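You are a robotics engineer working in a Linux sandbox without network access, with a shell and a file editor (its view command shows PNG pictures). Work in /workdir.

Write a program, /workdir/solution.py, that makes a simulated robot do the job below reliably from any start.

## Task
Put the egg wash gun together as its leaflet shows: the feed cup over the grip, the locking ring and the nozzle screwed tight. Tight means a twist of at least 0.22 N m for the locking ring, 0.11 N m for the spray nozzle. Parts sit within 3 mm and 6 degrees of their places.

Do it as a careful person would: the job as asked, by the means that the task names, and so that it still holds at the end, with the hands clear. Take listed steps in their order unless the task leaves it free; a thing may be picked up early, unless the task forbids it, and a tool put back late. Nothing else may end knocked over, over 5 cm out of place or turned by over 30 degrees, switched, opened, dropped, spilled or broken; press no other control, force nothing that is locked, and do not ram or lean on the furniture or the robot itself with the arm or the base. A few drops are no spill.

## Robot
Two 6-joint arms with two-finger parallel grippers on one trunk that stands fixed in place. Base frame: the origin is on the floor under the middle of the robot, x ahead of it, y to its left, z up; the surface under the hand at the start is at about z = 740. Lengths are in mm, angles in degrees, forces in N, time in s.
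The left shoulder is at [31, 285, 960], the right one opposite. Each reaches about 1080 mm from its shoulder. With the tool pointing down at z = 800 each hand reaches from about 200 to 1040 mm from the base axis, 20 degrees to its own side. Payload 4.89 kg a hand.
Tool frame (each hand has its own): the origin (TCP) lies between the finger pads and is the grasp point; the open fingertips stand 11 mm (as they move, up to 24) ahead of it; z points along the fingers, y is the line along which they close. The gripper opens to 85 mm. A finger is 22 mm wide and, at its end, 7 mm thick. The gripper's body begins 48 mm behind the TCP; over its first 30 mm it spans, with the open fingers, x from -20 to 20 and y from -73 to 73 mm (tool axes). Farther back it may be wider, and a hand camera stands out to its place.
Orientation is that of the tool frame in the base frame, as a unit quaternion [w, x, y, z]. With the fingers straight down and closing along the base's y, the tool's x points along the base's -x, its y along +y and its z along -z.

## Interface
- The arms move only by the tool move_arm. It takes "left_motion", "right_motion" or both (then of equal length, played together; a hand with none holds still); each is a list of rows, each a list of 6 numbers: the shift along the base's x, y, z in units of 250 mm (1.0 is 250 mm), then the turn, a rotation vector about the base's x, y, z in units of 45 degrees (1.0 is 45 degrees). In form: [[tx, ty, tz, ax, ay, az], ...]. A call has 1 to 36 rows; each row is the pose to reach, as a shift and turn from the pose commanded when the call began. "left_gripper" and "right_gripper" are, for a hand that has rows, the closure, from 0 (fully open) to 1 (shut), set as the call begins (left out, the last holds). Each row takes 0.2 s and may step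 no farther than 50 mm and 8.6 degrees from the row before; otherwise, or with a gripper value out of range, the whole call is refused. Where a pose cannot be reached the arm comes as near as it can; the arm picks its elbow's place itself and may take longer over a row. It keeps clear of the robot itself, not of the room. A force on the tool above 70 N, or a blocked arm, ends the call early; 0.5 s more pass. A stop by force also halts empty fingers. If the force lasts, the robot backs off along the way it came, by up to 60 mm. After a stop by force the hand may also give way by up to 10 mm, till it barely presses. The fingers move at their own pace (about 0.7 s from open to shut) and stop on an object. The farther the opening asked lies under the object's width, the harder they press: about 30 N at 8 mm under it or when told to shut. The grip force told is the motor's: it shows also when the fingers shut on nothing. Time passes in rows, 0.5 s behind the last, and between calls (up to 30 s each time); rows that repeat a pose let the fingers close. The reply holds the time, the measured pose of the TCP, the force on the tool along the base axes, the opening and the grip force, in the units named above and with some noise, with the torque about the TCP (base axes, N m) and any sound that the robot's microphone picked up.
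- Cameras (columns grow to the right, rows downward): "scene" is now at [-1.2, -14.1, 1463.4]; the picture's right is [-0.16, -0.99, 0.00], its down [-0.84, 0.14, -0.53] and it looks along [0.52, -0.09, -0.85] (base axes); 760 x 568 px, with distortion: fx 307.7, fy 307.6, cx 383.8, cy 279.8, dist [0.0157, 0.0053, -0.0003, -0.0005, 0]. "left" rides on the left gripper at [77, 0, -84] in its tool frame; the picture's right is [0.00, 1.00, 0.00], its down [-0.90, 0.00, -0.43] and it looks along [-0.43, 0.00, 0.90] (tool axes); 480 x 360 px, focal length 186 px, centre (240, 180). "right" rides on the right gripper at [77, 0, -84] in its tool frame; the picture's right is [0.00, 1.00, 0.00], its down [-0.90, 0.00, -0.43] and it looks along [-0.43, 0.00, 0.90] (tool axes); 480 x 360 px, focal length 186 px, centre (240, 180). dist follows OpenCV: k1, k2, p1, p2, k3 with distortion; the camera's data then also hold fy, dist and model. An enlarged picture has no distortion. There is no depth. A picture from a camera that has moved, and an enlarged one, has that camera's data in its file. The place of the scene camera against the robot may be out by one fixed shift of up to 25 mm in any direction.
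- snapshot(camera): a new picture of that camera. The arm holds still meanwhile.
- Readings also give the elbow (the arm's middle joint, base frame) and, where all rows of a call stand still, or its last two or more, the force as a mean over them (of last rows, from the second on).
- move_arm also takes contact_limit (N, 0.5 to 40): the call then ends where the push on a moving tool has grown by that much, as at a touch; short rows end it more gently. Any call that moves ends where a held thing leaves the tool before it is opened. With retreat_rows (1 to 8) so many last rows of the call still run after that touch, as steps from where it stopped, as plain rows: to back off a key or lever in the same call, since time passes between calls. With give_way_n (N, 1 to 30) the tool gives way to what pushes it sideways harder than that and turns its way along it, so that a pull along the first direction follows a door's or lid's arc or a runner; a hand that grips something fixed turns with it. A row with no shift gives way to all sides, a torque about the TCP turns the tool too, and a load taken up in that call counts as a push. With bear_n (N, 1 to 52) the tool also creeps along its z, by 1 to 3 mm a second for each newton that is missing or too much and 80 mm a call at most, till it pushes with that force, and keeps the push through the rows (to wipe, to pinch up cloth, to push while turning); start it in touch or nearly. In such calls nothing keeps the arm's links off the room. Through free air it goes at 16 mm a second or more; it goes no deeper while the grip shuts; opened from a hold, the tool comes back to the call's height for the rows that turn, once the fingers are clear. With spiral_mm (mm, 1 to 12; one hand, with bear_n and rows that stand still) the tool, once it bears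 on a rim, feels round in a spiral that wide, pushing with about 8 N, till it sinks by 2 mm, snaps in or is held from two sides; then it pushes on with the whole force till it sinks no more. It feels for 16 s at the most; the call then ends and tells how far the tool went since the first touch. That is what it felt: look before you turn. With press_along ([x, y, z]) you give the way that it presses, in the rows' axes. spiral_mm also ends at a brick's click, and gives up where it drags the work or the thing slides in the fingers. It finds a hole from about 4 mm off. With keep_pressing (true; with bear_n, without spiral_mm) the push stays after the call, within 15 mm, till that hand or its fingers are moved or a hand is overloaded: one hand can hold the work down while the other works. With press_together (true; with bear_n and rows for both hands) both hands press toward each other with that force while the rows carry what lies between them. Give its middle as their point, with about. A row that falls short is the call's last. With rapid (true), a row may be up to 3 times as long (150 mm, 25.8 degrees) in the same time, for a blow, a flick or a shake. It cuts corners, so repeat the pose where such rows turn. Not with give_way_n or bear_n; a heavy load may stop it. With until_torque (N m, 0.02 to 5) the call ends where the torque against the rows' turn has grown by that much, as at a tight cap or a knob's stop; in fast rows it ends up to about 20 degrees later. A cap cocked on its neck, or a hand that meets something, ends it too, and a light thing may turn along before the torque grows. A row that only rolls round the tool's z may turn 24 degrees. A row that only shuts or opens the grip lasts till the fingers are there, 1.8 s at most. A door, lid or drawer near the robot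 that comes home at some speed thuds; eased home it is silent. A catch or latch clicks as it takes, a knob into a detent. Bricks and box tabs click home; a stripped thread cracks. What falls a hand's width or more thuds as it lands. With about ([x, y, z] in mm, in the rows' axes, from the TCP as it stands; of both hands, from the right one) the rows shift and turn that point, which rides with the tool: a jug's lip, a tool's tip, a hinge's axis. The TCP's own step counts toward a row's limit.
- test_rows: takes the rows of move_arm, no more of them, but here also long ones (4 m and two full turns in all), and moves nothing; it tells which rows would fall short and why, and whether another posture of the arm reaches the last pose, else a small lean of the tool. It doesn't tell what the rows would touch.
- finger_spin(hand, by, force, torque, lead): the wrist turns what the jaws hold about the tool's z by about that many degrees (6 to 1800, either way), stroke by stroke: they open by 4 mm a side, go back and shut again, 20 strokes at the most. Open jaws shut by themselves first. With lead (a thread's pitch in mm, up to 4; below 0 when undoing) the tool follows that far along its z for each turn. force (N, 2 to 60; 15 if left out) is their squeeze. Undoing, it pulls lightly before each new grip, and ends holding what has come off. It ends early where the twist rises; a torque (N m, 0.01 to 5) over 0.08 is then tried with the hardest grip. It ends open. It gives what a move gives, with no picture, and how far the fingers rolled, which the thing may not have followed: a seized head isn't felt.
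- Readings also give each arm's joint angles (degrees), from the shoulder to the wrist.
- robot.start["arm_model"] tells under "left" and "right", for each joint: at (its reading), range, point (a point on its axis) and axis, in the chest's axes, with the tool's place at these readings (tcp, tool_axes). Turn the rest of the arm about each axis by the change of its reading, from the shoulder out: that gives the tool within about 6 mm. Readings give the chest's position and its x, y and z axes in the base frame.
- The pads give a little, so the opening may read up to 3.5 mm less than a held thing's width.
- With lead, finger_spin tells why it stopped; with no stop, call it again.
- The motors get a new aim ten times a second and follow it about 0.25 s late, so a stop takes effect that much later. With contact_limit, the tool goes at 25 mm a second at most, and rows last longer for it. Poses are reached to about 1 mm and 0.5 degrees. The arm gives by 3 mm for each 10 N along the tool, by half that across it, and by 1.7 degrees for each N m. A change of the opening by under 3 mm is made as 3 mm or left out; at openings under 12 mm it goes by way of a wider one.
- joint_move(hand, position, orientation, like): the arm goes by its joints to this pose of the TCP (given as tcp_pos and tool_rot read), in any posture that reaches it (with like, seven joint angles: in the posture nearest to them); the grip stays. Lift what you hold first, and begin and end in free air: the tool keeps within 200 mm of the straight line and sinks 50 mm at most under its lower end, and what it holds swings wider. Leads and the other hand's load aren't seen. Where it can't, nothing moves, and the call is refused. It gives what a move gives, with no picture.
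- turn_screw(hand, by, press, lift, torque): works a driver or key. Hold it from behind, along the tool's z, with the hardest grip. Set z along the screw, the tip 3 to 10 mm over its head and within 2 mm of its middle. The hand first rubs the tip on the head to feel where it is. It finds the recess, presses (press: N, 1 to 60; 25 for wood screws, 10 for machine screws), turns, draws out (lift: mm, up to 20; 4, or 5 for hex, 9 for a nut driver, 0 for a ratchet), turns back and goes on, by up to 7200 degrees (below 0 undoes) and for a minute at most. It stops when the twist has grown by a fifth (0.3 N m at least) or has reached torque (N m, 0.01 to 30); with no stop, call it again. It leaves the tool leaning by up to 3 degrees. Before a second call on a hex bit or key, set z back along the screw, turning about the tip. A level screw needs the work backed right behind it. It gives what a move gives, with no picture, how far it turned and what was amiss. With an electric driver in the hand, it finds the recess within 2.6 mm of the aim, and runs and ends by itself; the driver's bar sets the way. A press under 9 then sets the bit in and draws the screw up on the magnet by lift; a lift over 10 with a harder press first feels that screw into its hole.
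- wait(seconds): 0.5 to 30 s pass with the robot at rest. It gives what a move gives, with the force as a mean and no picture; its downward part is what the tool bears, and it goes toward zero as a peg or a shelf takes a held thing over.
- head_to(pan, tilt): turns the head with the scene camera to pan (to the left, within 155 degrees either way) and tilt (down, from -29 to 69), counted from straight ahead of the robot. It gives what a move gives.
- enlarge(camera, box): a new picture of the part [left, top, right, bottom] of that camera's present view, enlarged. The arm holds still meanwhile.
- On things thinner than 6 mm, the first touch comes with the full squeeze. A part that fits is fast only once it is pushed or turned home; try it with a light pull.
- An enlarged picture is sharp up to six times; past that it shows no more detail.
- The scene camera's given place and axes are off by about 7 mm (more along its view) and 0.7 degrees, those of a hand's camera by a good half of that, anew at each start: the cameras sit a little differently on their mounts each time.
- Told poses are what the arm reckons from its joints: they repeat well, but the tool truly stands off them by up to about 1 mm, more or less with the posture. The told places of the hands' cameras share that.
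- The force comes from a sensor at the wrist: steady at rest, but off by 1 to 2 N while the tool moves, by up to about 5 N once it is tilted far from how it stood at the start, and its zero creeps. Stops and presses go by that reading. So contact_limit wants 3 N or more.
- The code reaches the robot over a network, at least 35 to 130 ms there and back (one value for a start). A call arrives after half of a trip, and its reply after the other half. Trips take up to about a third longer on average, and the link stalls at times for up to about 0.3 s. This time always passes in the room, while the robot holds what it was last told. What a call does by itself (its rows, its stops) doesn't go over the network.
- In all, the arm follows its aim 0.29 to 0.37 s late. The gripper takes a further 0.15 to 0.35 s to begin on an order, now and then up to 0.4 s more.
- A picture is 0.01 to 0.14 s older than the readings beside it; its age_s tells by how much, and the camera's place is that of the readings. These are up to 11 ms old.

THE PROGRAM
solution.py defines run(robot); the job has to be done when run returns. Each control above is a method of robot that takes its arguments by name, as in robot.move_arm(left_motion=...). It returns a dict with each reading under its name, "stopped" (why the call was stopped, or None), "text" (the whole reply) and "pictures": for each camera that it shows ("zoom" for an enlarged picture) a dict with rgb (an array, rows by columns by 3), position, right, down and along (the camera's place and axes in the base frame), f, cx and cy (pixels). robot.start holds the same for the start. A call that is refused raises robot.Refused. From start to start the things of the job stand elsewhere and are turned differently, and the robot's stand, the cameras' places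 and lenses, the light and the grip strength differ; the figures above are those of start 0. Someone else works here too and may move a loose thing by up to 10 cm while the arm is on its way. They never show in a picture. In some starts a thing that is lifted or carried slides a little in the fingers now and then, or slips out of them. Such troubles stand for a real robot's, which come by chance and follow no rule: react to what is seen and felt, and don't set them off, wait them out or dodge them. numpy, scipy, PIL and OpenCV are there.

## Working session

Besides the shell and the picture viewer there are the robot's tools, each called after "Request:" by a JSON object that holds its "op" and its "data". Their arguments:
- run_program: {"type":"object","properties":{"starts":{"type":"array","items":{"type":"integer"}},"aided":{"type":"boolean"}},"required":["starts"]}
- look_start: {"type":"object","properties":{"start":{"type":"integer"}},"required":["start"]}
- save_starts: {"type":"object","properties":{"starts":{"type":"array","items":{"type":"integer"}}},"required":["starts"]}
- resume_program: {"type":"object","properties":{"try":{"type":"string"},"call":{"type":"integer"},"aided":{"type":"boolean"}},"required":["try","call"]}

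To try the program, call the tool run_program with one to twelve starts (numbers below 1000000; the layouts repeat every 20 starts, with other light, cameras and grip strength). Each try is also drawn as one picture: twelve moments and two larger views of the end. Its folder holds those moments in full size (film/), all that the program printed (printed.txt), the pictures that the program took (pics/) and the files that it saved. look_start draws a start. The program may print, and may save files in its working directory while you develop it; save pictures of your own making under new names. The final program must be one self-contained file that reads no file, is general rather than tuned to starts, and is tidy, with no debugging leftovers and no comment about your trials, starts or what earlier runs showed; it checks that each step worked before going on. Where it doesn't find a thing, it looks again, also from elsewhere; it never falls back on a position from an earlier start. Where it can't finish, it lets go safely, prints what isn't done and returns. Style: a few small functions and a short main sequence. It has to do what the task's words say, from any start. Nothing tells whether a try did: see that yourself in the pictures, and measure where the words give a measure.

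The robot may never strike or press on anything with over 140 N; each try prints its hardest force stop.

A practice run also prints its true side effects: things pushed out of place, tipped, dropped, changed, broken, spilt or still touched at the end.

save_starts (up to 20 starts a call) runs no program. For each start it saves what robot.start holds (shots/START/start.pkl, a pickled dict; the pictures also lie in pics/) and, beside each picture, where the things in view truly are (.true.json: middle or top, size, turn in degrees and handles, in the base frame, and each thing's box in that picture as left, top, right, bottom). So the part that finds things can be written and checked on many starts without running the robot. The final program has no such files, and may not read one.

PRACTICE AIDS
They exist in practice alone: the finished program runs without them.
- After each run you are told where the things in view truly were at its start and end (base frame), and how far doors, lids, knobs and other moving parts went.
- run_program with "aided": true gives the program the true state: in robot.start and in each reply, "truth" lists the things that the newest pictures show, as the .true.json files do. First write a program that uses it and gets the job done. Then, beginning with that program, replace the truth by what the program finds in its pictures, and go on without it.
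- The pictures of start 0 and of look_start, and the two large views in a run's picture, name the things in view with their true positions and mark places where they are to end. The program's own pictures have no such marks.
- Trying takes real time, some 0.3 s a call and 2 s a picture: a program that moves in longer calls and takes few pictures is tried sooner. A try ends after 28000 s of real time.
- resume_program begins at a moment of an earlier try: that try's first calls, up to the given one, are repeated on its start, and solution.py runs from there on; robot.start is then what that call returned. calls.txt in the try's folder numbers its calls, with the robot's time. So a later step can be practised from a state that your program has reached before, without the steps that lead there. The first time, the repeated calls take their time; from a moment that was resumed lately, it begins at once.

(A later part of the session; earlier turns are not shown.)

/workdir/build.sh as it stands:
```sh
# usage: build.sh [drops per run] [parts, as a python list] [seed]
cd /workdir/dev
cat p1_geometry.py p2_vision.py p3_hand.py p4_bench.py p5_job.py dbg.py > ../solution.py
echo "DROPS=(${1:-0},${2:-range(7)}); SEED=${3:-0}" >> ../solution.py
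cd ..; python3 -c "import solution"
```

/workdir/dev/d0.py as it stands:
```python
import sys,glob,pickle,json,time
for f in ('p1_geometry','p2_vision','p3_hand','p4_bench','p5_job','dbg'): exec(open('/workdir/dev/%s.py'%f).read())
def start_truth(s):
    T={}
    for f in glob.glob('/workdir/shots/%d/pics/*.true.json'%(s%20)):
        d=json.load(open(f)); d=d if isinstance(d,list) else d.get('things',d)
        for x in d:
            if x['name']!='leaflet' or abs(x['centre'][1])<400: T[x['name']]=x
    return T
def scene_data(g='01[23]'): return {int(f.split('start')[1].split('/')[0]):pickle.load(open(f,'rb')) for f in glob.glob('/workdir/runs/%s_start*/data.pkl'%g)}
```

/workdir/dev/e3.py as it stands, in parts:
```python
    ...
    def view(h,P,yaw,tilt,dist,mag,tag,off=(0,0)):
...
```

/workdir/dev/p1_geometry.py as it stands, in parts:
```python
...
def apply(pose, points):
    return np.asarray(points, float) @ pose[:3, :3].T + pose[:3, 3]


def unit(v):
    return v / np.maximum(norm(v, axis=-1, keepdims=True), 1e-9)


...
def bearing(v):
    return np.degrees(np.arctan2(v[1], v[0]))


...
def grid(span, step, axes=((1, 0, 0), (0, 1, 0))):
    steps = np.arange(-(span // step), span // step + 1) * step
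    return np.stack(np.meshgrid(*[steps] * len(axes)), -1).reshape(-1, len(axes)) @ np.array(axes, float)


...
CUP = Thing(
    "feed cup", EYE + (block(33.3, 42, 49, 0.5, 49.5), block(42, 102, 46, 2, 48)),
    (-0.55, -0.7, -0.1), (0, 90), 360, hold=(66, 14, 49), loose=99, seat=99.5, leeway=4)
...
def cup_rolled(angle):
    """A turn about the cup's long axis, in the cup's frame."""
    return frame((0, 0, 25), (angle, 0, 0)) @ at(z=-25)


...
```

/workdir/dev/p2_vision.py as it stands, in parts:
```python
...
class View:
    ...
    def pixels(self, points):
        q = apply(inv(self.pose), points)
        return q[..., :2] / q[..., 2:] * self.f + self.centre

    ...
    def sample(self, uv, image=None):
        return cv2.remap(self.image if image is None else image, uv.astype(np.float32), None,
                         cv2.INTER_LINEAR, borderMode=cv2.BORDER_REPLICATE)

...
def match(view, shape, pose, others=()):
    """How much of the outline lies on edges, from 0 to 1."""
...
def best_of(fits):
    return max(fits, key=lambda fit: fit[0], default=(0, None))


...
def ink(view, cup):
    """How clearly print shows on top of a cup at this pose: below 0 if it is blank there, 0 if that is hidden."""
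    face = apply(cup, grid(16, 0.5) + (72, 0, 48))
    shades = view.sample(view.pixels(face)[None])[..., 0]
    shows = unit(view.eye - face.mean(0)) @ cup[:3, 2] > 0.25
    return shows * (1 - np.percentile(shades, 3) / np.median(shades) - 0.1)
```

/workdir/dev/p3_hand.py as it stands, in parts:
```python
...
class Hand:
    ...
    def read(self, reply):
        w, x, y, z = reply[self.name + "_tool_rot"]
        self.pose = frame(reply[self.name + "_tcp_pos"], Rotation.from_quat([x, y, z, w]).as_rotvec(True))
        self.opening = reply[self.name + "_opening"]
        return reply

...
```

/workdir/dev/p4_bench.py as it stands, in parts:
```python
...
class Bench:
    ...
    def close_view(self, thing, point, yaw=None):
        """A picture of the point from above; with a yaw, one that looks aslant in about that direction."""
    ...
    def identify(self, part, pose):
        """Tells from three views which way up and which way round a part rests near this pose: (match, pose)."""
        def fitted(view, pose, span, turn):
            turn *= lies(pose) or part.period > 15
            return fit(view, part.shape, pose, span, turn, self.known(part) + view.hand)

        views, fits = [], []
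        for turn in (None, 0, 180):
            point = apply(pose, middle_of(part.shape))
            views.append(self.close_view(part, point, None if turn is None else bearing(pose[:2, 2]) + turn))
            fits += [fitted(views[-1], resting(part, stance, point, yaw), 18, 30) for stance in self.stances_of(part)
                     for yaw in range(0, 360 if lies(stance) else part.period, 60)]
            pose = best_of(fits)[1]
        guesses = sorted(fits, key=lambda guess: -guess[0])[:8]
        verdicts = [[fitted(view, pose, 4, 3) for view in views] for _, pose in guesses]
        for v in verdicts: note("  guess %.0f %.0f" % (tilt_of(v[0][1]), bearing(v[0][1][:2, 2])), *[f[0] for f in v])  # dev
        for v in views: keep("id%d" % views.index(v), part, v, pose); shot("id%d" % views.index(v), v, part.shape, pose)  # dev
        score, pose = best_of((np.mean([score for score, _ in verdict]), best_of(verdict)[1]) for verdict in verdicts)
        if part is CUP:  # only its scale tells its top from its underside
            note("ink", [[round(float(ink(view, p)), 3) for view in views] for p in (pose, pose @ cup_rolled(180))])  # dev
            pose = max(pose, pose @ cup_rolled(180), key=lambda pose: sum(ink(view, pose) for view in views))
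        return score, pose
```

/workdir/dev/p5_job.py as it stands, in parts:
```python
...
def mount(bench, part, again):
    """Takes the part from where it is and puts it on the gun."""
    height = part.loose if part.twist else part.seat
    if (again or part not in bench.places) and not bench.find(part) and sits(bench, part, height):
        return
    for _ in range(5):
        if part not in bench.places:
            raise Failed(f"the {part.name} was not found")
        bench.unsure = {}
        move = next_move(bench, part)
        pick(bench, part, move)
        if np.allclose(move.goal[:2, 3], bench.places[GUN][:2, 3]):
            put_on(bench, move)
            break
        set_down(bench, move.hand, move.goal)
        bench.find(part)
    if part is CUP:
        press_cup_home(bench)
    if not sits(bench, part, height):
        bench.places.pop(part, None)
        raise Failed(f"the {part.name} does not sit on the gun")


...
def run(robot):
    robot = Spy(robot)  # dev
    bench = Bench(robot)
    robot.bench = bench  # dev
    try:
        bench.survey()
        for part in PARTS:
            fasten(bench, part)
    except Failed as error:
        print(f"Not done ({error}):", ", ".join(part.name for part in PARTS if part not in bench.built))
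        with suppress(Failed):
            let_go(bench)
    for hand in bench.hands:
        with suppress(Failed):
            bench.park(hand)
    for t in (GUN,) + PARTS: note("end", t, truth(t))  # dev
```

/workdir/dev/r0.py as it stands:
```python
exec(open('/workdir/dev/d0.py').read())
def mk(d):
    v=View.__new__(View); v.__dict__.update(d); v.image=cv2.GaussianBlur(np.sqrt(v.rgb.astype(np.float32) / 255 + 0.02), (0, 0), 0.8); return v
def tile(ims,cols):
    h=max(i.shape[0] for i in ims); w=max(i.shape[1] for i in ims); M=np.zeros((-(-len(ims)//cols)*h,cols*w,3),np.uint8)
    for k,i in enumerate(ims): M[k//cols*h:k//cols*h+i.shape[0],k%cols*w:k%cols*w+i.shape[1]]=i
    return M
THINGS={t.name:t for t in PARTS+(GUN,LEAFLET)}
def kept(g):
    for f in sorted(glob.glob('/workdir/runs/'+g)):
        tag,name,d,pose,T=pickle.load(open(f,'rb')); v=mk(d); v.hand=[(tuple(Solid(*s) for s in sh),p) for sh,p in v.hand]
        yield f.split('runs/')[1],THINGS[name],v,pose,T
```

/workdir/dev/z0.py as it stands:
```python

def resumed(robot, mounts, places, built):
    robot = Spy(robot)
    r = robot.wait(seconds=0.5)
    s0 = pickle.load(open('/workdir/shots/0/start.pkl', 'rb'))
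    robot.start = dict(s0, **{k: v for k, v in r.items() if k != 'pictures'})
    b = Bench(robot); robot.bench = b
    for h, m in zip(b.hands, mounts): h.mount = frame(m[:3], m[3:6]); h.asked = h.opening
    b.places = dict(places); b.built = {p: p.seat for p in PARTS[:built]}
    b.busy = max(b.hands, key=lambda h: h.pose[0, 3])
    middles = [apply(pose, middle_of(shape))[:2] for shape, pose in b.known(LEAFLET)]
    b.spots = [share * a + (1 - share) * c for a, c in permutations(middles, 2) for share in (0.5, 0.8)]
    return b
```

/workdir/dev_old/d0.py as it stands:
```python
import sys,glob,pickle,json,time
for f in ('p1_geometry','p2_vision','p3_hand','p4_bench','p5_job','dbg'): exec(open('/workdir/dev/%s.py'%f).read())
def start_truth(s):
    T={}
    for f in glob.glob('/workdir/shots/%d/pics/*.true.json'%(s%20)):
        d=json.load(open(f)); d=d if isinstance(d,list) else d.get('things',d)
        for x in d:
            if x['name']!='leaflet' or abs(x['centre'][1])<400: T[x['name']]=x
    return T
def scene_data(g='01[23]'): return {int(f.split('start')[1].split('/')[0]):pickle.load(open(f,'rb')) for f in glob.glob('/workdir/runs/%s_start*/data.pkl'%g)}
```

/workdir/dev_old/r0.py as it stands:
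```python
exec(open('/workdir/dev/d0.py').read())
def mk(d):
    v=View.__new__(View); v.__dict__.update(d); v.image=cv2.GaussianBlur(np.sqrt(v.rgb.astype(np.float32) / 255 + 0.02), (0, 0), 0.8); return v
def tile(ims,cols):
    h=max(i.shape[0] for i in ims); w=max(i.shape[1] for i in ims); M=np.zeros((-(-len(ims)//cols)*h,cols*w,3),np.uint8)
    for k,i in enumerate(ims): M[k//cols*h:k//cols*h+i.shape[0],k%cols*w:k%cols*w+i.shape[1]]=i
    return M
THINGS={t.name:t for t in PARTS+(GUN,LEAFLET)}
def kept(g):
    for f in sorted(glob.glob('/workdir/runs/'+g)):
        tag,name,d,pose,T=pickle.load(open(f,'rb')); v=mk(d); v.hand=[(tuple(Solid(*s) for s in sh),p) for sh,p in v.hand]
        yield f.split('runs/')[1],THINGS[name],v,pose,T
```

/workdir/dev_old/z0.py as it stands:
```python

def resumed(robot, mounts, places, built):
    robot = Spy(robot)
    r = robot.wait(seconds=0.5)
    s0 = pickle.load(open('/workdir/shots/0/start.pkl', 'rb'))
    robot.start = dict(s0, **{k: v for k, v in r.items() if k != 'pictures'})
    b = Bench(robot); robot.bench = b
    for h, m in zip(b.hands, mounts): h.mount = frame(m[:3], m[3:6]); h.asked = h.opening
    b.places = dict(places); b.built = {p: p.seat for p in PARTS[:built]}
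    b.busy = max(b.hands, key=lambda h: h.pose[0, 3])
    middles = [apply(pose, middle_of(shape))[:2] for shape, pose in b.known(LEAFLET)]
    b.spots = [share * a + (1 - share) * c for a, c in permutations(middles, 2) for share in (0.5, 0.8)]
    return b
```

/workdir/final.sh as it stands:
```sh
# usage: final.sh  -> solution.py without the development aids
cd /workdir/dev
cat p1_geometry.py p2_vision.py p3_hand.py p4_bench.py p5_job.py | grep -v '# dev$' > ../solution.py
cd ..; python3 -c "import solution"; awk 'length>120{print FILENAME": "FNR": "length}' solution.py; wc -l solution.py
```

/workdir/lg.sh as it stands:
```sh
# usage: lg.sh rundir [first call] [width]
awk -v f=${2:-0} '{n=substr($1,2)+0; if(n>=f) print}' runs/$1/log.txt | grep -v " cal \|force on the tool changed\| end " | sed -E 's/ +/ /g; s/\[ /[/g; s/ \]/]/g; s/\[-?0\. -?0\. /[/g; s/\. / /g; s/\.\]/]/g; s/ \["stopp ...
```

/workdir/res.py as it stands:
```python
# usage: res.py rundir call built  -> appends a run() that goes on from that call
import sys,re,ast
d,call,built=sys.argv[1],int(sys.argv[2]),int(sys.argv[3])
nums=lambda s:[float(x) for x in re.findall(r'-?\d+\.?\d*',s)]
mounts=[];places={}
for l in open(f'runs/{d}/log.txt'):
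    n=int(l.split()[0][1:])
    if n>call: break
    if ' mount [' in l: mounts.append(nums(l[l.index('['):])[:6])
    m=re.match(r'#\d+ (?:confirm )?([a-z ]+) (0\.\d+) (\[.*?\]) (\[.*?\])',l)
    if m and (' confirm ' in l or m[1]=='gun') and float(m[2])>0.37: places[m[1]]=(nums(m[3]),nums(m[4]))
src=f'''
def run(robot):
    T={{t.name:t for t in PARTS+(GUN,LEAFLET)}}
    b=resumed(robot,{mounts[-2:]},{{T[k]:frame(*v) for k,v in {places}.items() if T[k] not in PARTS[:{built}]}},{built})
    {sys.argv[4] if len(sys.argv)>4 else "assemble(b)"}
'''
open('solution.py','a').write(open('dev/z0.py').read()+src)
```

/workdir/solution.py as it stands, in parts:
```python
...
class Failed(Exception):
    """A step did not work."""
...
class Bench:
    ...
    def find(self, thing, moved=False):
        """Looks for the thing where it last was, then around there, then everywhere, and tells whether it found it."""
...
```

View /workdir/m.png

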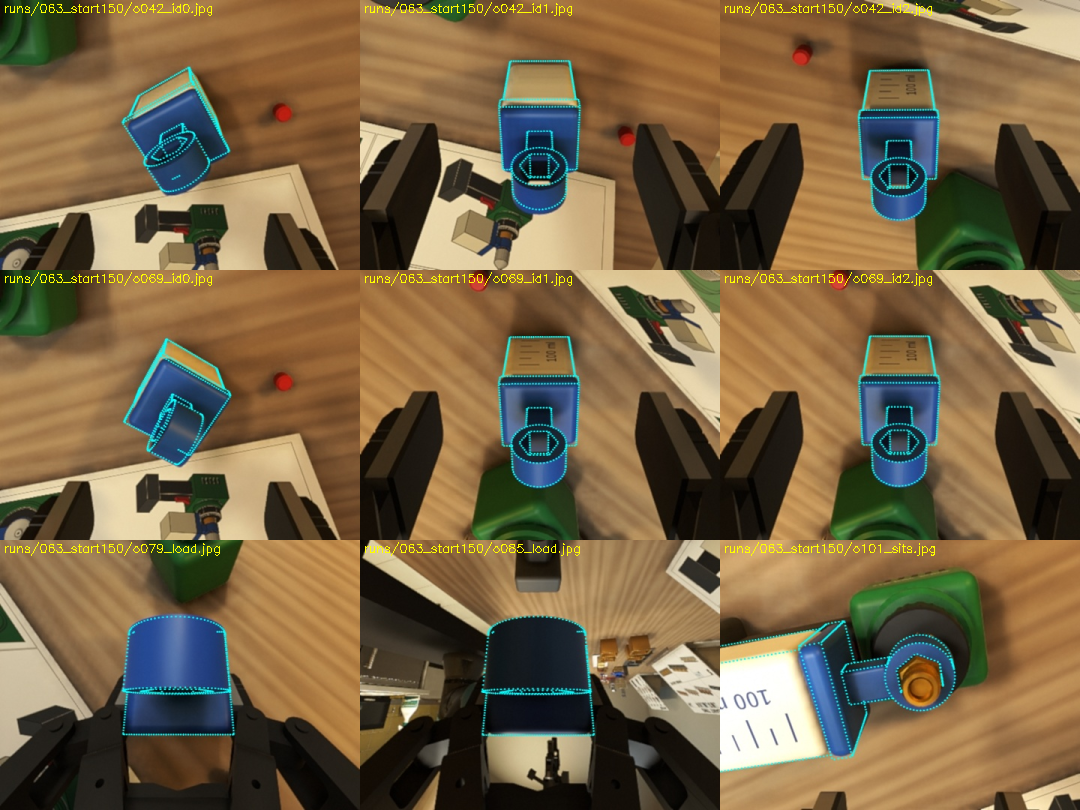

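```bash
cd /workdir; cat > dev/c1.py <<'E'
exec(open('/workdir/dev/r0.py').read())
def ink2(view,cup):
    face = apply(cup, grid(16, 0.5) + (72, 0, 48))
    shades = view.sample(view.pixels(face).reshape(65,65,2))[..., 0]
    c=unit(view.eye - face.mean(0)) @ cup[:3, 2]
    return c, 1 - np.percentile(shades, 3) / np.median(shades), np.std(shades/cv2.GaussianBlur(shades,(0,0),4))
for g in ('06[23]_*/k*_id?.pkl','060_start15[0-3]/k*_confirm.pkl','060_start15[0-3]/k*_hover.pkl'):
    for f,t,v,pose,T in kept(g):
        if t is CUP and match(v,CUP.shape,pose)>0.38:
            for a in (0,90,180,270):
                r=ink2(v,pose@cup_rolled(a))
                if r[0]>0.25: print(f,a,'%.2f %.3f %.4f'%r)
E
python3 dev/c1.py | awk '{print $5,$4,$3,$2,substr($1,1,3) substr($1,13,9)}' | sort -n | paste - - - -
```

```text
0.0003 0.001 0.82 270 062/k425_id1	0.0003 0.001 0.82 270 062/k510_id1	0.0004 0.001 0.81 270 062/k545_id2	0.0004 0.001 0.82 270 062/k612_id1
0.0004 0.001 0.82 270 062/k656_id2	0.0005 0.001 0.81 270 062/k011_id1	0.0005 0.001 0.97 0 060/k452_con	0.0005 0.001 0.97 0 060/k469_con
0.0005 0.001 0.97 0 060/k562_con	0.0005 0.003 0.82 270 062/k103_id2	0.0006 0.002 0.97 0 060/k517_con	0.0007 0.003 0.81 270 062/k136_id2
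0.0007 0.003 0.81 270 062/k148_id1	0.0007 0.003 0.82 270 062/k052_id1	0.0007 0.003 0.82 270 062/k078_id1	0.0007 0.003 0.82 270 062/k174_id1
0.0007 0.004 0.81 0 062/k579_id2	0.0007 0.004 0.82 0 062/k333_id2	0.0007 0.004 0.82 0 062/k579_id1	0.0007 0.004 0.82 270 062/k624_id2
0.0007 0.005 0.81 270 062/k103_id1	0.0007 0.005 0.82 270 062/k253_id1	0.0007 0.007 0.93 270 062/k253_id0	0.0007 0.008 0.96 0 060/k531_con
0.0008 0.008 0.82 270 062/k345_id1	0.0008 0.008 0.92 270 062/k425_id0	0.0008 0.008 0.94 270 062/k052_id0	0.0008 0.009 0.91 270 062/k510_id0
0.0009 0.006 0.82 270 062/k136_id1	0.0009 0.006 0.95 270 062/k656_id0	0.0009 0.007 0.95 270 062/k624_id0	0.0009 0.008 0.81 270 062/k052_id2
0.0009 0.011 0.81 270 062/k011_id2	0.0010 0.003 0.81 270 063/k011_id1	0.0010 0.006 0.97 0 060/k548_con	0.0010 0.007 0.97 0 060/k500_con
0.0010 0.009 0.97 0 060/k579_con	0.0010 0.012 0.81 270 063/k011_id2	0.0010 0.017 0.82 270 062/k656_id1	0.0011 0.008 0.97 0 060/k486_con
0.0011 0.010 0.97 270 063/k011_id0	0.0011 0.011 0.97 270 062/k011_id0	0.0011 0.026 0.89 270 062/k345_id0	0.0012 0.030 0.90 270 062/k078_id0
0.0012 0.033 0.90 270 062/k174_id0	0.0014 0.023 0.82 270 062/k510_id2	0.0014 0.023 0.82 270 062/k624_id1	0.0014 0.050 0.89 270 062/k148_id0
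0.0015 0.023 0.82 270 062/k253_id2	0.0015 0.023 0.82 270 062/k345_id2	0.0015 0.023 0.82 270 062/k425_id2	0.0015 0.046 0.82 270 062/k148_id2
0.0015 0.053 0.82 270 062/k174_id2	0.0016 0.008 0.87 0 060/k506_hov	0.0016 0.016 0.82 270 062/k612_id2	0.0016 0.033 0.82 270 062/k545_id1
0.0016 0.035 0.87 0 060/k537_hov	0.0017 0.052 0.82 270 062/k078_id2	0.0018 0.022 0.87 0 060/k458_hov	0.0018 0.022 0.87 0 060/k568_hov
0.0018 0.024 0.86 0 060/k491_hov	0.0018 0.036 0.87 0 060/k475_hov	0.0019 0.023 0.85 0 060/k584_hov	0.0020 0.022 0.86 0 060/k553_hov
0.0020 0.023 0.86 0 060/k522_hov	0.0023 0.038 0.47 0 063/k042_id1	0.0030 0.070 0.47 180 062/k148_id1	0.0031 0.048 0.46 180 062/k052_id1
0.0031 0.072 0.46 0 062/k103_id2	0.0032 0.070 0.46 180 062/k078_id1	0.0034 0.056 0.47 0 062/k136_id2	0.0035 0.078 0.46 180 062/k174_id1
0.0039 0.051 0.46 0 062/k612_id2	0.0042 0.048 0.46 180 062/k656_id1	0.0045 0.038 0.46 180 062/k253_id1	0.0046 0.044 0.47 90 062/k579_id2
0.0046 0.075 0.46 180 062/k624_id1	0.0048 0.040 0.46 180 062/k345_id1	0.0048 0.058 0.46 180 062/k425_id1	0.0051 0.039 0.47 0 062/k545_id2
0.0051 0.082 0.46 90 062/k333_id2	0.0051 0.087 0.48 180 063/k011_id1	0.0052 0.056 0.46 180 062/k510_id1	0.0052 0.095 0.48 180 062/k011_id1
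0.0228 0.113 0.48 0 063/k069_id1	0.0232 0.112 0.48 0 063/k069_id2	0.0248 0.122 0.49 180 063/k042_id2	0.0439 0.235 0.46 0 062/k656_id2
0.0440 0.217 0.46 0 062/k624_id2	0.0447 0.209 0.46 0 062/k253_id2	0.0450 0.221 0.46 0 062/k425_id2	0.0454 0.215 0.46 0 062/k345_id2
0.0455 0.208 0.46 0 062/k510_id2	0.0455 0.213 0.47 180 062/k612_id1	0.0458 0.235 0.46 0 062/k078_id2	0.0459 0.237 0.46 0 062/k174_id2
0.0459 0.244 0.46 0 062/k052_id2	0.0462 0.222 0.46 0 062/k148_id2	0.0467 0.191 0.92 0 060/k099_con	0.0497 0.234 0.47 180 062/k103_id1
0.0500 0.227 0.46 270 062/k579_id1	0.0509 0.227 0.46 180 062/k545_id1	0.0512 0.228 0.46 180 062/k136_id1	0.0588 0.235 0.87 0 060/k403_hov
0.0589 0.297 0.48 0 062/k011_id2	0.0597 0.294 0.48 0 063/k011_id2	0.0678 0.281 0.90 0 060/k412_con	0.0702 0.295 0.97 0 060/k100_con
0.0713 0.283 0.91 0 060/k106_con	0.0888 0.330 0.87 0 060/k362_hov	0.0889 0.339 0.85 0 060/k399_hov	0.0904 0.360 0.93 0 060/k377_con
0.0906 0.363 0.95 0 060/k090_con	0.0977 0.376 0.87 0 060/k416_hov	0.0979 0.385 0.87 0 060/k325_hov	0.1061 0.410 0.87 0 060/k381_hov
```

```bash
cd /workdir; python3 - <<'E'
def sub(f,a,b):
    s=open('dev/'+f).read(); assert s.count(a)==1,(f,a,s.count(a))
    open('dev/'+f,'w').write(s.replace(a,b))
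sub('p2_vision.py','''    shades = view.sample(view.pixels(face)[None])[..., 0]
    shows = unit(view.eye - face.mean(0)) @ cup[:3, 2] > 0.25
    return shows * (1 - np.percentile(shades, 3) / np.median(shades) - 0.1)
''','''    shades = view.sample(view.pixels(face).reshape(65, 65, 2))[..., 0]
    shows = unit(view.eye - face.mean(0)) @ cup[:3, 2] > 0.25
    return shows * (np.std(shades / cv2.GaussianBlur(shades, (0, 0), 4)) - 0.012)
''')
sub('p4_bench.py','''        views, fits = [], []
        for turn in (None, 0, 180):
''','''        views, fits, heading = [], [], None
        for _ in range(3):
''')
sub('p4_bench.py','self.close_view(part, point, None if turn is None else bearing(pose[:2, 2]) + turn))','self.close_view(part, point, heading))')
sub('p4_bench.py','''            pose = best_of(fits)[1]
        guesses''','''            pose = best_of(fits)[1]
            heading = bearing(pose[:2, 2]) if heading is None else heading + 180
        guesses''')
E
sh build.sh; python3 res.py 060_start150 449 4 "b.places[CUP]=at(558,-128,739.5,-138); b.upset.add(CUP); b.find(CUP); m=next_move(b,CUP); pick(b,CUP,m); set_down(b,m.hand,m.goal); b.find(CUP); b.places[CUP]=b.places[CUP]@cup_rolled(180); m=moves_aside(b,CUP,b.places[CUP],90)[0]; pick(b,CUP,m); set_down(b,m.hand,m.goal); note('NOW'); mount(b,CUP,True)"
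```

```text
(no output)
```

Request:
{"op": "resume_program", "data": {"try": "060_start150", "call": 449, "aided": true}}

```text
start 150: the program crashed; ended at 1535 s after 73 calls; force stops 0; side effects: none; picture: runs/064_start150/film.png
truly, at the start (base frame, mm): spray gun body middle [485.0, -15.0, 786.0], turned -90.0 degrees; gun piston middle [272.0, 24.0, 766.0], turned -37.0 degrees; piston spring middle [580.0, 25.0, 750.0], turned 35.0 degrees; pump barrel middle [366.0, 208.0, 776.0], turned 119.0 degrees; feed cup middle [502.0, -182.0, 765.0], turned -156.0 degrees; swirl valve middle [612.0, 211.0, 748.0], turned 136.0 degrees; locking ring middle [370.0, 123.0, 751.0], turned 52.0 degrees; spray nozzle middle [392.0, 26.0, 754.0], turned -72.0 degrees; leaflet middle [748.0, 4.0, 873.0], turned -93.0 degrees
truly, at the end (base frame, mm): spray gun body middle [467.0, -12.0, 786.0], turned -107.0 degrees; pump barrel middle [486.0, 45.0, 853.0], turned 133.0 degrees; feed cup middle [513.0, 149.0, 765.0], turned -17.0 degrees; swirl valve middle [612.0, 211.0, 748.0], turned 136.0 degrees; locking ring middle [485.0, 45.0, 830.0], turned 22.0 degrees; spray nozzle middle [392.0, 26.0, 754.0], turned -72.0 degrees; leaflet middle [748.0, 4.0, 873.0], turned -93.0 degrees; cube tin middle [565.0, -652.0, 767.0], turned -90.0 degrees; cube tin middle [565.0, -560.0, 767.0], turned -90.0 degrees; frozen plain dough roll middle [545.0, -775.0, 764.0], turned -90.0 degrees
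Traceback (most recent call last):
  File "solution.py", line 1370, in run
    b.places[CUP]=at(558,-128,739.5,-138); b.upset.add(CUP); b.find(CUP); m=next_move(b,CUP); pick(b,CUP,m); set_down(b,m.hand,m.goal); b.find(CUP); b.places[CUP]=b.places[CUP]@cup_rolled(180); m=moves_aside(b,CUP,b.places[CUP],90)[0]; pick(b,CUP,m); set_down(b,m.hand,m.goal); note('NOW'); mount(b,CUP,True)
                                                                                                                                                                                                                                                                                                   ~~~~~^^^^^^^^^^^^
  File "solution.py", line 1237, in mount
    pick(bench, part, move)
    ~~~~^^^^^^^^^^^^^^^^^^^
  File "solution.py", line 1012, in pick
    raise Failed(f"the {part.name} was no longer there")
<run_path>.Failed: the feed cup was no longer there
```

```bash
cd /workdir; sh lg.sh 064_start150 0 170 | grep -v guess | head -70
```

```text
#0 todo {}
#11 ink [[-0.0, -0.0, 0.047], [-0.0, -0.006, -0.0]]
#11 confirm feed cup 0.61 [574.6 -147.2 764.5] [39.7 -102.5 -102.5] T:[557.2 -128.0 739] [-138] t90
#11 pick feed cup 174.1 right tilt 45 roll -165 width 49 put tilt 45 roll 46
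#15 hover feed cup 0.69 [574.6 -147.4 764.5] [39.4 -102.7 -102.7] T:[557.2 -128.0 739] [-138] t90
#18 gripped 49.6 23.1 [0.01 -0.33 0.2]
#20 load feed cup 0.56 49.6 [-0.27 -1.6 -0.36] x0.5 t1.3 exp [574.4 -147.6 776.3] [39.5 -102.8 -102.6] T:[557.2 -129.0 751] [-138] t90
#41 ink [[0.0, 0.0, 0.014], [-0.0, -0.01, 0.0]]
#41 confirm feed cup 0.66 [565.3 127.1 842] [-10.8 89.5 10.8] T:[634.5 144.0] [-167] t90
#41 pick feed cup 168.9 left tilt 45 roll -149 width 49 put tilt 45 roll -1
#45 hover feed cup 0.66 [614.5 139.3 842] [120.2 13.9 -120.2] T:[634.5 144.0] [-167] t90
#48 gripped 49.6 23.9 [0.51 -0.07 0.18]
#50 load feed cup 0.62 49.6 [1.5 0.64 1.2] x2.0 t2.0 exp [613.8 139.0 854.7] [120.2 13.9 -120.2] T:[546.2 143.2 753] [-12] t90
#50 adopted
#58 NOW
#68 ink [[-0.011, -0.011, -0.011], [0.0, 0.0, 0.0]]
#68 confirm feed cup 0.66 [550.5 145.2 789.5] [177.9 -27.4 -0] T:[549.0 144.3 739] [-16] t179
#68 pick feed cup 181.8 left tilt 45 roll -2 width 49 put tilt 45 roll 104
#73 hover feed cup 0.21 [556.3 141.5 789.5] [177.7 -28.3 -0] T:[470.2 162.0 739] [-17] t179
```

```bash
cd /workdir; sh build.sh; python3 res.py 060_start150 449 4 "b.places[CUP]=at(558,-128,739.5,-138); b.upset.add(CUP); b.find(CUP); m=next_move(b,CUP); pick(b,CUP,m); set_down(b,m.hand,m.goal); b.find(CUP); b.places[CUP]=b.places[CUP]@cup_rolled(180); m=moves_aside(b,CUP,b.places[CUP],90)[0]; pick(b,CUP,m); set_down(b,m.hand,m.goal); note('NOW'); b.find(CUP); attempt(lambda again: mount(b,CUP,again),3,lambda: recover(b))"
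```

```text
(no output)
```

Request:
{"op": "resume_program", "data": {"try": "060_start150", "call": 449, "aided": true}}

```text
start 150: the program ran to its end; ended at 2130 s after 224 calls; force stops 0; side effects: none; picture: runs/065_start150/film.png
truly, at the start (base frame, mm): spray gun body middle [485.0, -15.0, 786.0], turned -90.0 degrees; gun piston middle [272.0, 24.0, 766.0], turned -37.0 degrees; piston spring middle [580.0, 25.0, 750.0], turned 35.0 degrees; pump barrel middle [366.0, 208.0, 776.0], turned 119.0 degrees; feed cup middle [502.0, -182.0, 765.0], turned -156.0 degrees; swirl valve middle [612.0, 211.0, 748.0], turned 136.0 degrees; locking ring middle [370.0, 123.0, 751.0], turned 52.0 degrees; spray nozzle middle [392.0, 26.0, 754.0], turned -72.0 degrees; leaflet middle [748.0, 4.0, 873.0], turned -93.0 degrees
truly, at the end (base frame, mm): spray gun body middle [467.0, -12.0, 786.0], turned -107.0 degrees; pump barrel middle [485.0, 45.0, 853.0], turned 133.0 degrees; feed cup middle [472.0, 2.0, 863.0], turned -107.0 degrees; swirl valve middle [612.0, 211.0, 748.0], turned 136.0 degrees; locking ring middle [485.0, 45.0, 830.0], turned 21.0 degrees; spray nozzle middle [392.0, 26.0, 754.0], turned -72.0 degrees; leaflet middle [748.0, 4.0, 873.0], turned -93.0 degrees; cube tin middle [565.0, -652.0, 767.0], turned -90.0 degrees; cube tin middle [565.0, -560.0, 767.0], turned -90.0 degrees; frozen plain dough roll middle [545.0, -775.0, 764.0], turned -90.0 degrees
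```

```bash
cd /workdir; sh lg.sh 065_start150 50 170 | grep -v guess | head -70
```

```text
#51 load feed cup 0.72 49.6 [0.8 0.56 1.8] x1.9 t1.3 exp [614.4 136.9 853.9] [120.3 13.7 -120.3] T:[548.2 147.0 752] [-21] t90
#51 adopted
#59 NOW
#69 ink [[-0.011, -0.011, -0.011], [0.0, 0.0, 0.0]]
#69 confirm feed cup 0.66 [550.9 145.4 789.5] [177.6 -28.8 -0] T:[549.2 144.0 739] [-17] t179
#69 pick feed cup 182.1 left tilt 45 roll -3 width 49 put tilt 45 roll 103
#74 hover feed cup 0.22 [556.6 140.7 789.5] [177.7 -28.5 -0] T:[471.4 161.8 739] [-18] t179
#74 FAILED the feed cup was no longer there
#81 confirm gun 0.56 [486.3 45.1] [-107.1] T:[484.5 45.3] [-107] t0
#95 ink [[-0.0, 0.0, -0.0], [-0.0, -0.0, -0.0]]
#95 confirm feed cup 0.36 [601.9 96.6 764.5] [16.5 118.7 118.7] T:[471.4 161.8 739] [-18] t179
#98 candidate feed cup 0.50 0.00
#108 ink [[-0.011, -0.011, -0.011], [0.0, 0.0, -0.0]]
#108 confirm feed cup 0.66 [472.4 162.5 789.5] [177.6 -28.9 -0] T:[471.4 161.8 739] [-18] t179
#108 pick feed cup 220.0 left tilt 0 roll -2 width 49 put tilt 0 roll -3
#113 hover feed cup 0.63 [471.5 162.1 789.5] [177.8 -28.0 -0] T:[471.4 161.8 739] [-18] t179
#116 gripped 48.7 21.8 [-0.16 0.23 -0.33]
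#118 load feed cup 0.63 48.7 [0.24 0.19 -0.48] x0.3 t0.2 exp [471.1 161.5 801.6] [177.8 -28.0 -0] T:[471.4 161.8 751] [-18] t179
#135 ink [[-0.011, -0.011, -0.011], [0.0, 0.0, 0.0]]
#135 confirm feed cup 0.66 [550.4 146.8 789.5] [177.5 -29.8 -0] T:[548.4 145.8 739] [-18] t179
#135 pick feed cup 179.3 left tilt 45 roll -3 width 49 put tilt 45 roll 102
#140 hover feed cup 0.72 [550.0 145.9 789.5] [177.7 -28.4 -0] T:[548.4 145.8 739] [-18] t179
#143 gripped 49.3 23.4 [0.05 -0.12 0.2]
#145 load feed cup 0.73 49.3 [-1.3 0.59 1.7] x2.1 t0.6 exp [550.0 145.8 800.8] [177.7 -28.4 -0] T:[549.4 145.8 750] [-18] t179
#145 adopted
#164 ink [[-0.0, 0.0, -0.01], [0.0, 0.014, 0.0]]
#164 confirm feed cup 0.67 [585.6 157.8 842] [61.1 74.1 -61.1] T:[599.5 86.1] [101] t90
#164 pick feed cup 190.6 left tilt 45 roll 102 width 49 put tilt 45 roll 143
#169 hover feed cup 0.72 [586.4 154.9 842] [60.9 74.2 -60.9] T:[599.5 86.1] [101] t90
#172 gripped 49.6 23.2 [0.34 -0.01 0.28]
#174 load feed cup 0.71 49.6 [0.37 -0.1 1.1] x0.4 t0.2 exp [586.6 154.9 853.5] [60.9 74.2 -60.9] T:[588.1 174.5 751] [-85] t90
#193 ink [[0.0, 0.014, 0.0], [-0.0, 0.0, -0.01]]
#193 confirm feed cup 0.66 [573.2 152.7 842] [38.9 83.7 -38.9] T:[618.7 97.7] [130] t90
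#193 pick feed cup 168.7 left tilt 45 roll -19 width 49 put tilt 45 roll -93
#197 hover feed cup 0.66 [573.9 151.4 842] [38.8 83.7 -38.8] T:[618.7 97.7] [130] t90
#200 gripped 49.9 24.8 [0.13 -0.7 -0.22]
#202 load feed cup 0.71 49.9 [-0.77 0.21 1.3] x1.4 t0.4 exp [573.8 151.7 853.5] [38.8 83.7 -38.8] T:[634.5 135.9 752] [-175] t90
#206 gun 0.54 [485.3 45.7] [-106.4] T:[484.5 45.3] [-107] t0
#208 load feed cup 0.62 49.6 [-0.06 0.34 -0.9] x0.9 t1.4 exp [485.8 46.1 924.5] [0.07 0.04 -106.4] T:[486.0 46.7 924] [-107] t1
#211 down stopped in row 10 (left hand): the force 18.4 T:[486.0 46.7 857] [-107] t1
#212 load feed cup 0.58 49.6 [0.57] x0.5 t-0.0 exp [485.9 45.7 857.4] [0.07 0.16 -106.4] T:[486.0 46.7 857] [-107] t1
#213 move_arm stopped in row 3 (left hand): it sank and bears again, or is held from two sides; the commanded pose is now the measured one ['the left tool went since the 
#213 spiral 0.02 [0.6, -0.4, 3.4] [485.6 45.4 839.0] [1.8 1.5 -106.5] T:[486.0 45.7 835] [-107] t3
#220 move_arm stopped in row 3 (left hand): it sank and bears again, or is held from two sides; the commanded pose is now the measured one ['the left tool went since the 
#220 pressed 30.1 [-0.34 -1.5 -2.8] T:[485.0 44.7 840] [-107] t0
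#224 gun 0.49 [485.3 45.5] [-106.0] T:[484.5 45.3] [-107] t0
#224 sits feed cup 0.51 1.2 [485.2 45.3 840.7] [-105.9] T:[485.0 44.7 835] [-107] t3
```

```bash
cd /workdir; python3 - <<'E'
def sub(f,a,b):
    s=open('dev/'+f).read(); assert s.count(a)==1,(f,a,s.count(a))
    open('dev/'+f,'w').write(s.replace(a,b))
sub('p5_job.py','''        bench.find(part)
    if part is CUP:
''','''        bench.find(part)
    else:
        raise Failed(f"the {part.name} could not be turned the right way")
    if part is CUP:
''')
sub('p5_job.py','    except Failed as error:\n        print(','    except (Failed, robot.Refused) as error:\n        print(')
E
sh final.sh; python3 -m pyflakes solution.py 2>/dev/null
```

```text
1247 solution.py
```

Request:
{"op": "run_program", "data": {"starts": [159,160,161,162,163,164,165,166,167,168], "aided": false}}

```text
start 159: the program ran to its end; ended at 983 s after 329 calls; force stops 0; side effects: none; picture: runs/066_start159/film.png
truly, at the start (base frame, mm): spray gun body middle [591.0, 99.0, 786.0], turned -100.0 degrees; gun piston middle [458.0, 128.0, 766.0], turned -11.0 degrees; piston spring middle [630.0, 260.0, 750.0], turned 80.0 degrees; pump barrel middle [480.0, -46.0, 776.0], turned -147.0 degrees; feed cup middle [489.0, -139.0, 765.0], turned -160.0 degrees; swirl valve middle [676.0, 256.0, 748.0], turned 13.0 degrees; locking ring middle [454.0, 71.0, 751.0], turned -81.0 degrees; spray nozzle middle [542.0, 349.0, 754.0], turned -145.0 degrees; leaflet middle [843.0, 148.0, 873.0], turned -103.0 degrees; cube tin middle [665.0, -460.0, 767.0], turned -90.0 degrees
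truly, at the end (base frame, mm): spray gun body middle [576.0, 103.0, 786.0], turned -114.0 degrees; gun piston middle [600.0, 158.0, 832.0], turned 54.0 degrees; piston spring middle [600.0, 157.0, 821.0], turned 12.0 degrees; pump barrel middle [600.0, 157.0, 853.0], turned -114.0 degrees; feed cup middle [582.0, 117.0, 863.0], turned -114.0 degrees; swirl valve middle [600.0, 158.0, 893.0], turned -11.0 degrees; locking ring middle [600.0, 158.0, 830.0], turned -122.0 degrees; spray nozzle middle [600.0, 157.0, 896.0], turned 71.0 degrees

start 160: the program ran to its end; ended at 914 s after 304 calls; force stops 0; side effects: none; picture: runs/066_start160/film.png
truly, at the start (base frame, mm): spray gun body middle [525.0, -2.0, 786.0], turned -35.0 degrees; gun piston middle [364.0, 196.0, 766.0], turned -56.0 degrees; piston spring middle [545.0, -281.0, 750.0], turned -166.0 degrees; pump barrel middle [380.0, -41.0, 776.0], turned -70.0 degrees; feed cup middle [302.0, -53.0, 765.0], turned 84.0 degrees; swirl valve middle [408.0, 223.0, 748.0], turned 9.0 degrees; locking ring middle [484.0, -165.0, 751.0], turned -179.0 degrees; spray nozzle middle [392.0, 114.0, 754.0], turned -101.0 degrees; cube tin middle [615.0, -610.0, 767.0], turned -90.0 degrees; leaflet middle [801.0, -113.0, 873.0], turned -82.0 degrees; cube tin middle [715.0, -610.0, 767.0], turned -90.0 degrees; cube tin middle [615.0, -702.0, 767.0], turned -90.0 degrees
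truly, at the end (base frame, mm): spray gun body middle [527.0, -1.0, 786.0], turned -38.0 degrees; gun piston middle [480.0, 35.0, 832.0], turned -93.0 degrees; piston spring middle [480.0, 35.0, 821.0], turned -132.0 degrees; pump barrel middle [480.0, 35.0, 853.0], turned -38.0 degrees; feed cup middle [515.0, 8.0, 863.0], turned -38.0 degrees; swirl valve middle [480.0, 35.0, 893.0], turned 2.0 degrees; locking ring middle [480.0, 35.0, 830.0], turned -170.0 degrees; spray nozzle middle [480.0, 35.0, 896.0], turned 114.0 degrees; cube tin middle [615.0, -610.0, 767.0], turned -90.0 degrees

start 161: the program ran to its end; ended at 928 s after 306 calls; force stops 0; side effects: none; picture: runs/066_start161/film.png
truly, at the start (base frame, mm): spray gun body middle [521.0, -51.0, 786.0], turned 10.0 degrees; gun piston middle [354.0, 16.0, 766.0], turned -113.0 degrees; piston spring middle [613.0, 77.0, 750.0], turned 24.0 degrees; pump barrel middle [564.0, 165.0, 776.0], turned 26.0 degrees; feed cup middle [429.0, -250.0, 765.0], turned 10.0 degrees; swirl valve middle [378.0, 216.0, 748.0], turned -27.0 degrees; locking ring middle [413.0, 108.0, 751.0], turned -115.0 degrees; spray nozzle middle [533.0, 104.0, 754.0], turned 22.0 degrees; cube tin middle [615.0, -510.0, 767.0], turned -90.0 degrees; cube tin middle [715.0, -510.0, 767.0], turned -90.0 degrees; leaflet middle [788.0, -9.0, 873.0], turned -86.0 degrees
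truly, at the end (base frame, mm): spray gun body middle [519.0, -45.0, 786.0], turned 16.0 degrees; piston spring middle [462.0, -63.0, 821.0], turned 51.0 degrees; pump barrel middle [462.0, -62.0, 853.0], turned -44.0 degrees; feed cup middle [504.0, -50.0, 863.0], turned 16.0 degrees; locking ring middle [462.0, -62.0, 830.0], turned -128.0 degrees; spray nozzle middle [462.0, -62.0, 896.0], turned 152.0 degrees; frozen plain dough roll middle [595.0, -725.0, 764.0], turned -90.0 degrees; cube tin middle [615.0, -602.0, 767.0], turned -90.0 degrees

start 162: the program ran to its end; ended at 1019 s after 342 calls; force stops 0; side effects: none; picture: runs/066_start162/film.png
truly, at the start (base frame, mm): spray gun body middle [620.0, -38.0, 786.0], turned -61.0 degrees; gun piston middle [725.0, -99.0, 766.0], turned -100.0 degrees; piston spring middle [492.0, -165.0, 750.0], turned -62.0 degrees; pump barrel middle [582.0, 145.0, 776.0], turned 70.0 degrees; feed cup middle [684.0, -242.0, 765.0], turned 96.0 degrees; swirl valve middle [541.0, -182.0, 748.0], turned -82.0 degrees; locking ring middle [472.0, -58.0, 751.0], turned -146.0 degrees; spray nozzle middle [673.0, 179.0, 754.0], turned 160.0 degrees; cube tin middle [715.0, -610.0, 767.0], turned -90.0 degrees; cube tin middle [815.0, -610.0, 767.0], turned -90.0 degrees; cube tin middle [715.0, -702.0, 767.0], turned -90.0 degrees; leaflet middle [888.0, 2.0, 873.0], turned -96.0 degrees
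truly, at the end (base frame, mm): spray gun body middle [539.0, -4.0, 786.0], turned -72.0 degrees; gun piston middle [521.0, 52.0, 832.0], turned -97.0 degrees; piston spring middle [521.0, 53.0, 821.0], turned -47.0 degrees; pump barrel middle [521.0, 53.0, 853.0], turned -12.0 degrees; feed cup middle [535.0, 10.0, 863.0], turned -72.0 degrees; swirl valve middle [521.0, 53.0, 893.0], turned -95.0 degrees; locking ring middle [521.0, 53.0, 830.0], turned -172.0 degrees; spray nozzle middle [521.0, 53.0, 896.0], turned -42.0 degrees

start 163: the program ran to its end; ended at 1204 s after 427 calls; force stops 0; side effects: none; picture: runs/066_start163/film.png
truly, at the start (base frame, mm): spray gun body middle [577.0, -196.0, 786.0], turned 152.0 degrees; gun piston middle [606.0, 102.0, 766.0], turned 6.0 degrees; piston spring middle [625.0, 167.0, 750.0], turned -180.0 degrees; pump barrel middle [640.0, -19.0, 776.0], turned -37.0 degrees; feed cup middle [398.0, -183.0, 765.0], turned -63.0 degrees; swirl valve middle [571.0, 134.0, 748.0], turned -91.0 degrees; locking ring middle [501.0, 24.0, 751.0], turned -29.0 degrees; spray nozzle middle [381.0, -334.0, 754.0], turned 85.0 degrees; leaflet middle [823.0, -156.0, 873.0], turned -84.0 degrees; cube tin middle [665.0, -610.0, 767.0], turned -90.0 degrees; cube tin middle [765.0, -610.0, 767.0], turned -90.0 degrees
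truly, at the end (base frame, mm): spray gun body middle [579.0, -195.0, 786.0], turned 147.0 degrees; gun piston middle [629.0, -228.0, 832.0], turned 33.0 degrees; piston spring middle [629.0, -229.0, 821.0], turned 136.0 degrees; pump barrel middle [629.0, -228.0, 853.0], turned -92.0 degrees; feed cup middle [592.0, -204.0, 863.0], turned 148.0 degrees; swirl valve middle [629.0, -228.0, 893.0], turned 162.0 degrees; locking ring middle [629.0, -228.0, 830.0], turned -70.0 degrees; spray nozzle middle [629.0, -228.0, 896.0], turned 178.0 degrees

start 164: the program ran to its end; ended at 919 s after 310 calls; force stops 0; side effects: none; picture: runs/066_start164/film.png
truly, at the start (base frame, mm): spray gun body middle [509.0, 61.0, 786.0], turned 86.0 degrees; gun piston middle [436.0, 22.0, 766.0], turned -30.0 degrees; piston spring middle [442.0, -44.0, 750.0], turned -173.0 degrees; pump barrel middle [395.0, 152.0, 776.0], turned -59.0 degrees; feed cup middle [463.0, -160.0, 765.0], turned -7.0 degrees; swirl valve middle [304.0, 50.0, 748.0], turned -100.0 degrees; locking ring middle [586.0, 257.0, 751.0], turned -31.0 degrees; spray nozzle middle [609.0, 174.0, 754.0], turned 17.0 degrees; leaflet middle [791.0, 23.0, 873.0], turned -96.0 degrees
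truly, at the end (base frame, mm): spray gun body middle [517.0, 54.0, 786.0], turned 74.0 degrees; gun piston middle [500.0, -3.0, 832.0], turned -67.0 degrees; pump barrel middle [499.0, -3.0, 853.0], turned -47.0 degrees; feed cup middle [512.0, 40.0, 863.0], turned 73.0 degrees; locking ring middle [500.0, -3.0, 830.0], turned -60.0 degrees; spray nozzle middle [499.0, -3.0, 896.0], turned 105.0 degrees; cube tin middle [615.0, -602.0, 767.0], turned -90.0 degrees

start 165: the program ran to its end; ended at 1865 s after 655 calls; force stops 0; side effects: none; picture: runs/066_start165/film.png
truly, at the start (base frame, mm): spray gun body middle [688.0, -20.0, 786.0], turned -50.0 degrees; gun piston middle [537.0, -19.0, 766.0], turned 180.0 degrees; piston spring middle [432.0, -16.0, 750.0], turned 115.0 degrees; pump barrel middle [515.0, 34.0, 776.0], turned -179.0 degrees; feed cup middle [592.0, -148.0, 765.0], turned 22.0 degrees; swirl valve middle [458.0, 275.0, 748.0], turned 127.0 degrees; locking ring middle [415.0, 100.0, 751.0], turned 104.0 degrees; spray nozzle middle [475.0, 235.0, 754.0], turned 51.0 degrees; leaflet middle [713.0, 263.0, 873.0], turned -39.0 degrees
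truly, at the end (base frame, mm): spray gun body middle [691.0, -11.0, 786.0], turned -47.0 degrees; gun piston middle [650.0, 33.0, 832.0], turned -144.0 degrees; piston spring middle [651.0, 34.0, 821.0], turned 103.0 degrees; pump barrel middle [650.0, 34.0, 853.0], turned 133.0 degrees; feed cup middle [680.0, 1.0, 863.0], turned -47.0 degrees; swirl valve middle [650.0, 34.0, 893.0], turned 163.0 degrees; locking ring middle [650.0, 33.0, 830.0], turned 98.0 degrees; spray nozzle middle [650.0, 34.0, 896.0], turned -154.0 degrees

start 166: the program ran to its end; ended at 923 s after 303 calls; force stops 0; side effects: none; picture: runs/066_start166/film.png
truly, at the start (base frame, mm): spray gun body middle [421.0, 9.0, 786.0], turned 121.0 degrees; gun piston middle [269.0, -67.0, 766.0], turned 163.0 degrees; piston spring middle [304.0, 9.0, 750.0], turned -32.0 degrees; pump barrel middle [478.0, 222.0, 776.0], turned -142.0 degrees; feed cup middle [405.0, -314.0, 765.0], turned 82.0 degrees; swirl valve middle [312.0, 157.0, 748.0], turned 94.0 degrees; locking ring middle [549.0, 112.0, 751.0], turned -104.0 degrees; spray nozzle middle [513.0, -222.0, 754.0], turned -123.0 degrees; leaflet middle [750.0, 8.0, 873.0], turned -103.0 degrees; cube tin middle [565.0, -560.0, 767.0], turned -90.0 degrees; cube tin middle [665.0, -560.0, 767.0], turned -90.0 degrees
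truly, at the end (base frame, mm): spray gun body middle [427.0, 13.0, 786.0], turned 114.0 degrees; pump barrel middle [452.0, -42.0, 853.0], turned 174.0 degrees; feed cup middle [433.0, -2.0, 863.0], turned 114.0 degrees; locking ring middle [452.0, -42.0, 830.0], turned -159.0 degrees; spray nozzle middle [452.0, -42.0, 896.0], turned -49.0 degrees; cube tin middle [565.0, -652.0, 767.0], turned -90.0 degrees; cube tin middle [565.0, -560.0, 767.0], turned -90.0 degrees; frozen plain dough roll middle [545.0, -775.0, 764.0], turned -90.0 degrees

start 167: the program ran to its end; ended at 906 s after 299 calls; force stops 0; side effects: none; picture: runs/066_start167/film.png
truly, at the start (base frame, mm): spray gun body middle [563.0, -122.0, 786.0], turned -103.0 degrees; gun piston middle [572.0, 137.0, 766.0], turned 24.0 degrees; piston spring middle [658.0, 134.0, 750.0], turned -137.0 degrees; pump barrel middle [369.0, -10.0, 776.0], turned 123.0 degrees; feed cup middle [407.0, -219.0, 765.0], turned 72.0 degrees; swirl valve middle [456.0, -55.0, 748.0], turned 98.0 degrees; locking ring middle [411.0, 92.0, 751.0], turned 36.0 degrees; spray nozzle middle [505.0, 97.0, 754.0], turned 61.0 degrees; leaflet middle [797.0, 12.0, 873.0], turned -92.0 degrees
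truly, at the end (base frame, mm): spray gun body middle [558.0, -121.0, 786.0], turned -108.0 degrees; gun piston middle [576.0, -64.0, 832.0], turned 6.0 degrees; piston spring middle [576.0, -64.0, 821.0], turned -179.0 degrees; pump barrel middle [576.0, -64.0, 853.0], turned 132.0 degrees; feed cup middle [562.0, -106.0, 863.0], turned -108.0 degrees; swirl valve middle [576.0, -64.0, 893.0], turned 110.0 degrees; locking ring middle [576.0, -64.0, 830.0], turned 24.0 degrees; spray nozzle middle [576.0, -64.0, 896.0], turned -140.0 degrees; cube tin middle [615.0, -610.0, 767.0], turned -90.0 degrees; cube tin middle [615.0, -702.0, 767.0], turned -90.0 degrees

start 168: the program ran to its end; ended at 893 s after 303 calls; force stops 0; side effects: none; picture: runs/066_start168/film.png
truly, at the start (base frame, mm): spray gun body middle [576.0, -19.0, 786.0], turned 59.0 degrees; gun piston middle [402.0, 96.0, 766.0], turned 16.0 degrees; piston spring middle [448.0, 102.0, 750.0], turned -178.0 degrees; pump barrel middle [455.0, 157.0, 776.0], turned 168.0 degrees; feed cup middle [410.0, -107.0, 765.0], turned -28.0 degrees; swirl valve middle [476.0, -186.0, 748.0], turned -169.0 degrees; locking ring middle [695.0, 248.0, 751.0], turned -74.0 degrees; spray nozzle middle [607.0, 139.0, 754.0], turned -176.0 degrees; leaflet middle [810.0, -81.0, 873.0], turned -102.0 degrees
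truly, at the end (base frame, mm): spray gun body middle [578.0, -20.0, 786.0], turned 54.0 degrees; gun piston middle [542.0, -68.0, 832.0], turned -20.0 degrees; piston spring middle [542.0, -68.0, 821.0], turned 132.0 degrees; pump barrel middle [542.0, -68.0, 853.0], turned 174.0 degrees; feed cup middle [569.0, -32.0, 863.0], turned 54.0 degrees; swirl valve middle [542.0, -68.0, 893.0], turned -160.0 degrees; locking ring middle [542.0, -68.0, 830.0], turned -130.0 degrees; spray nozzle middle [542.0, -68.0, 896.0], turned 24.0 degrees
```

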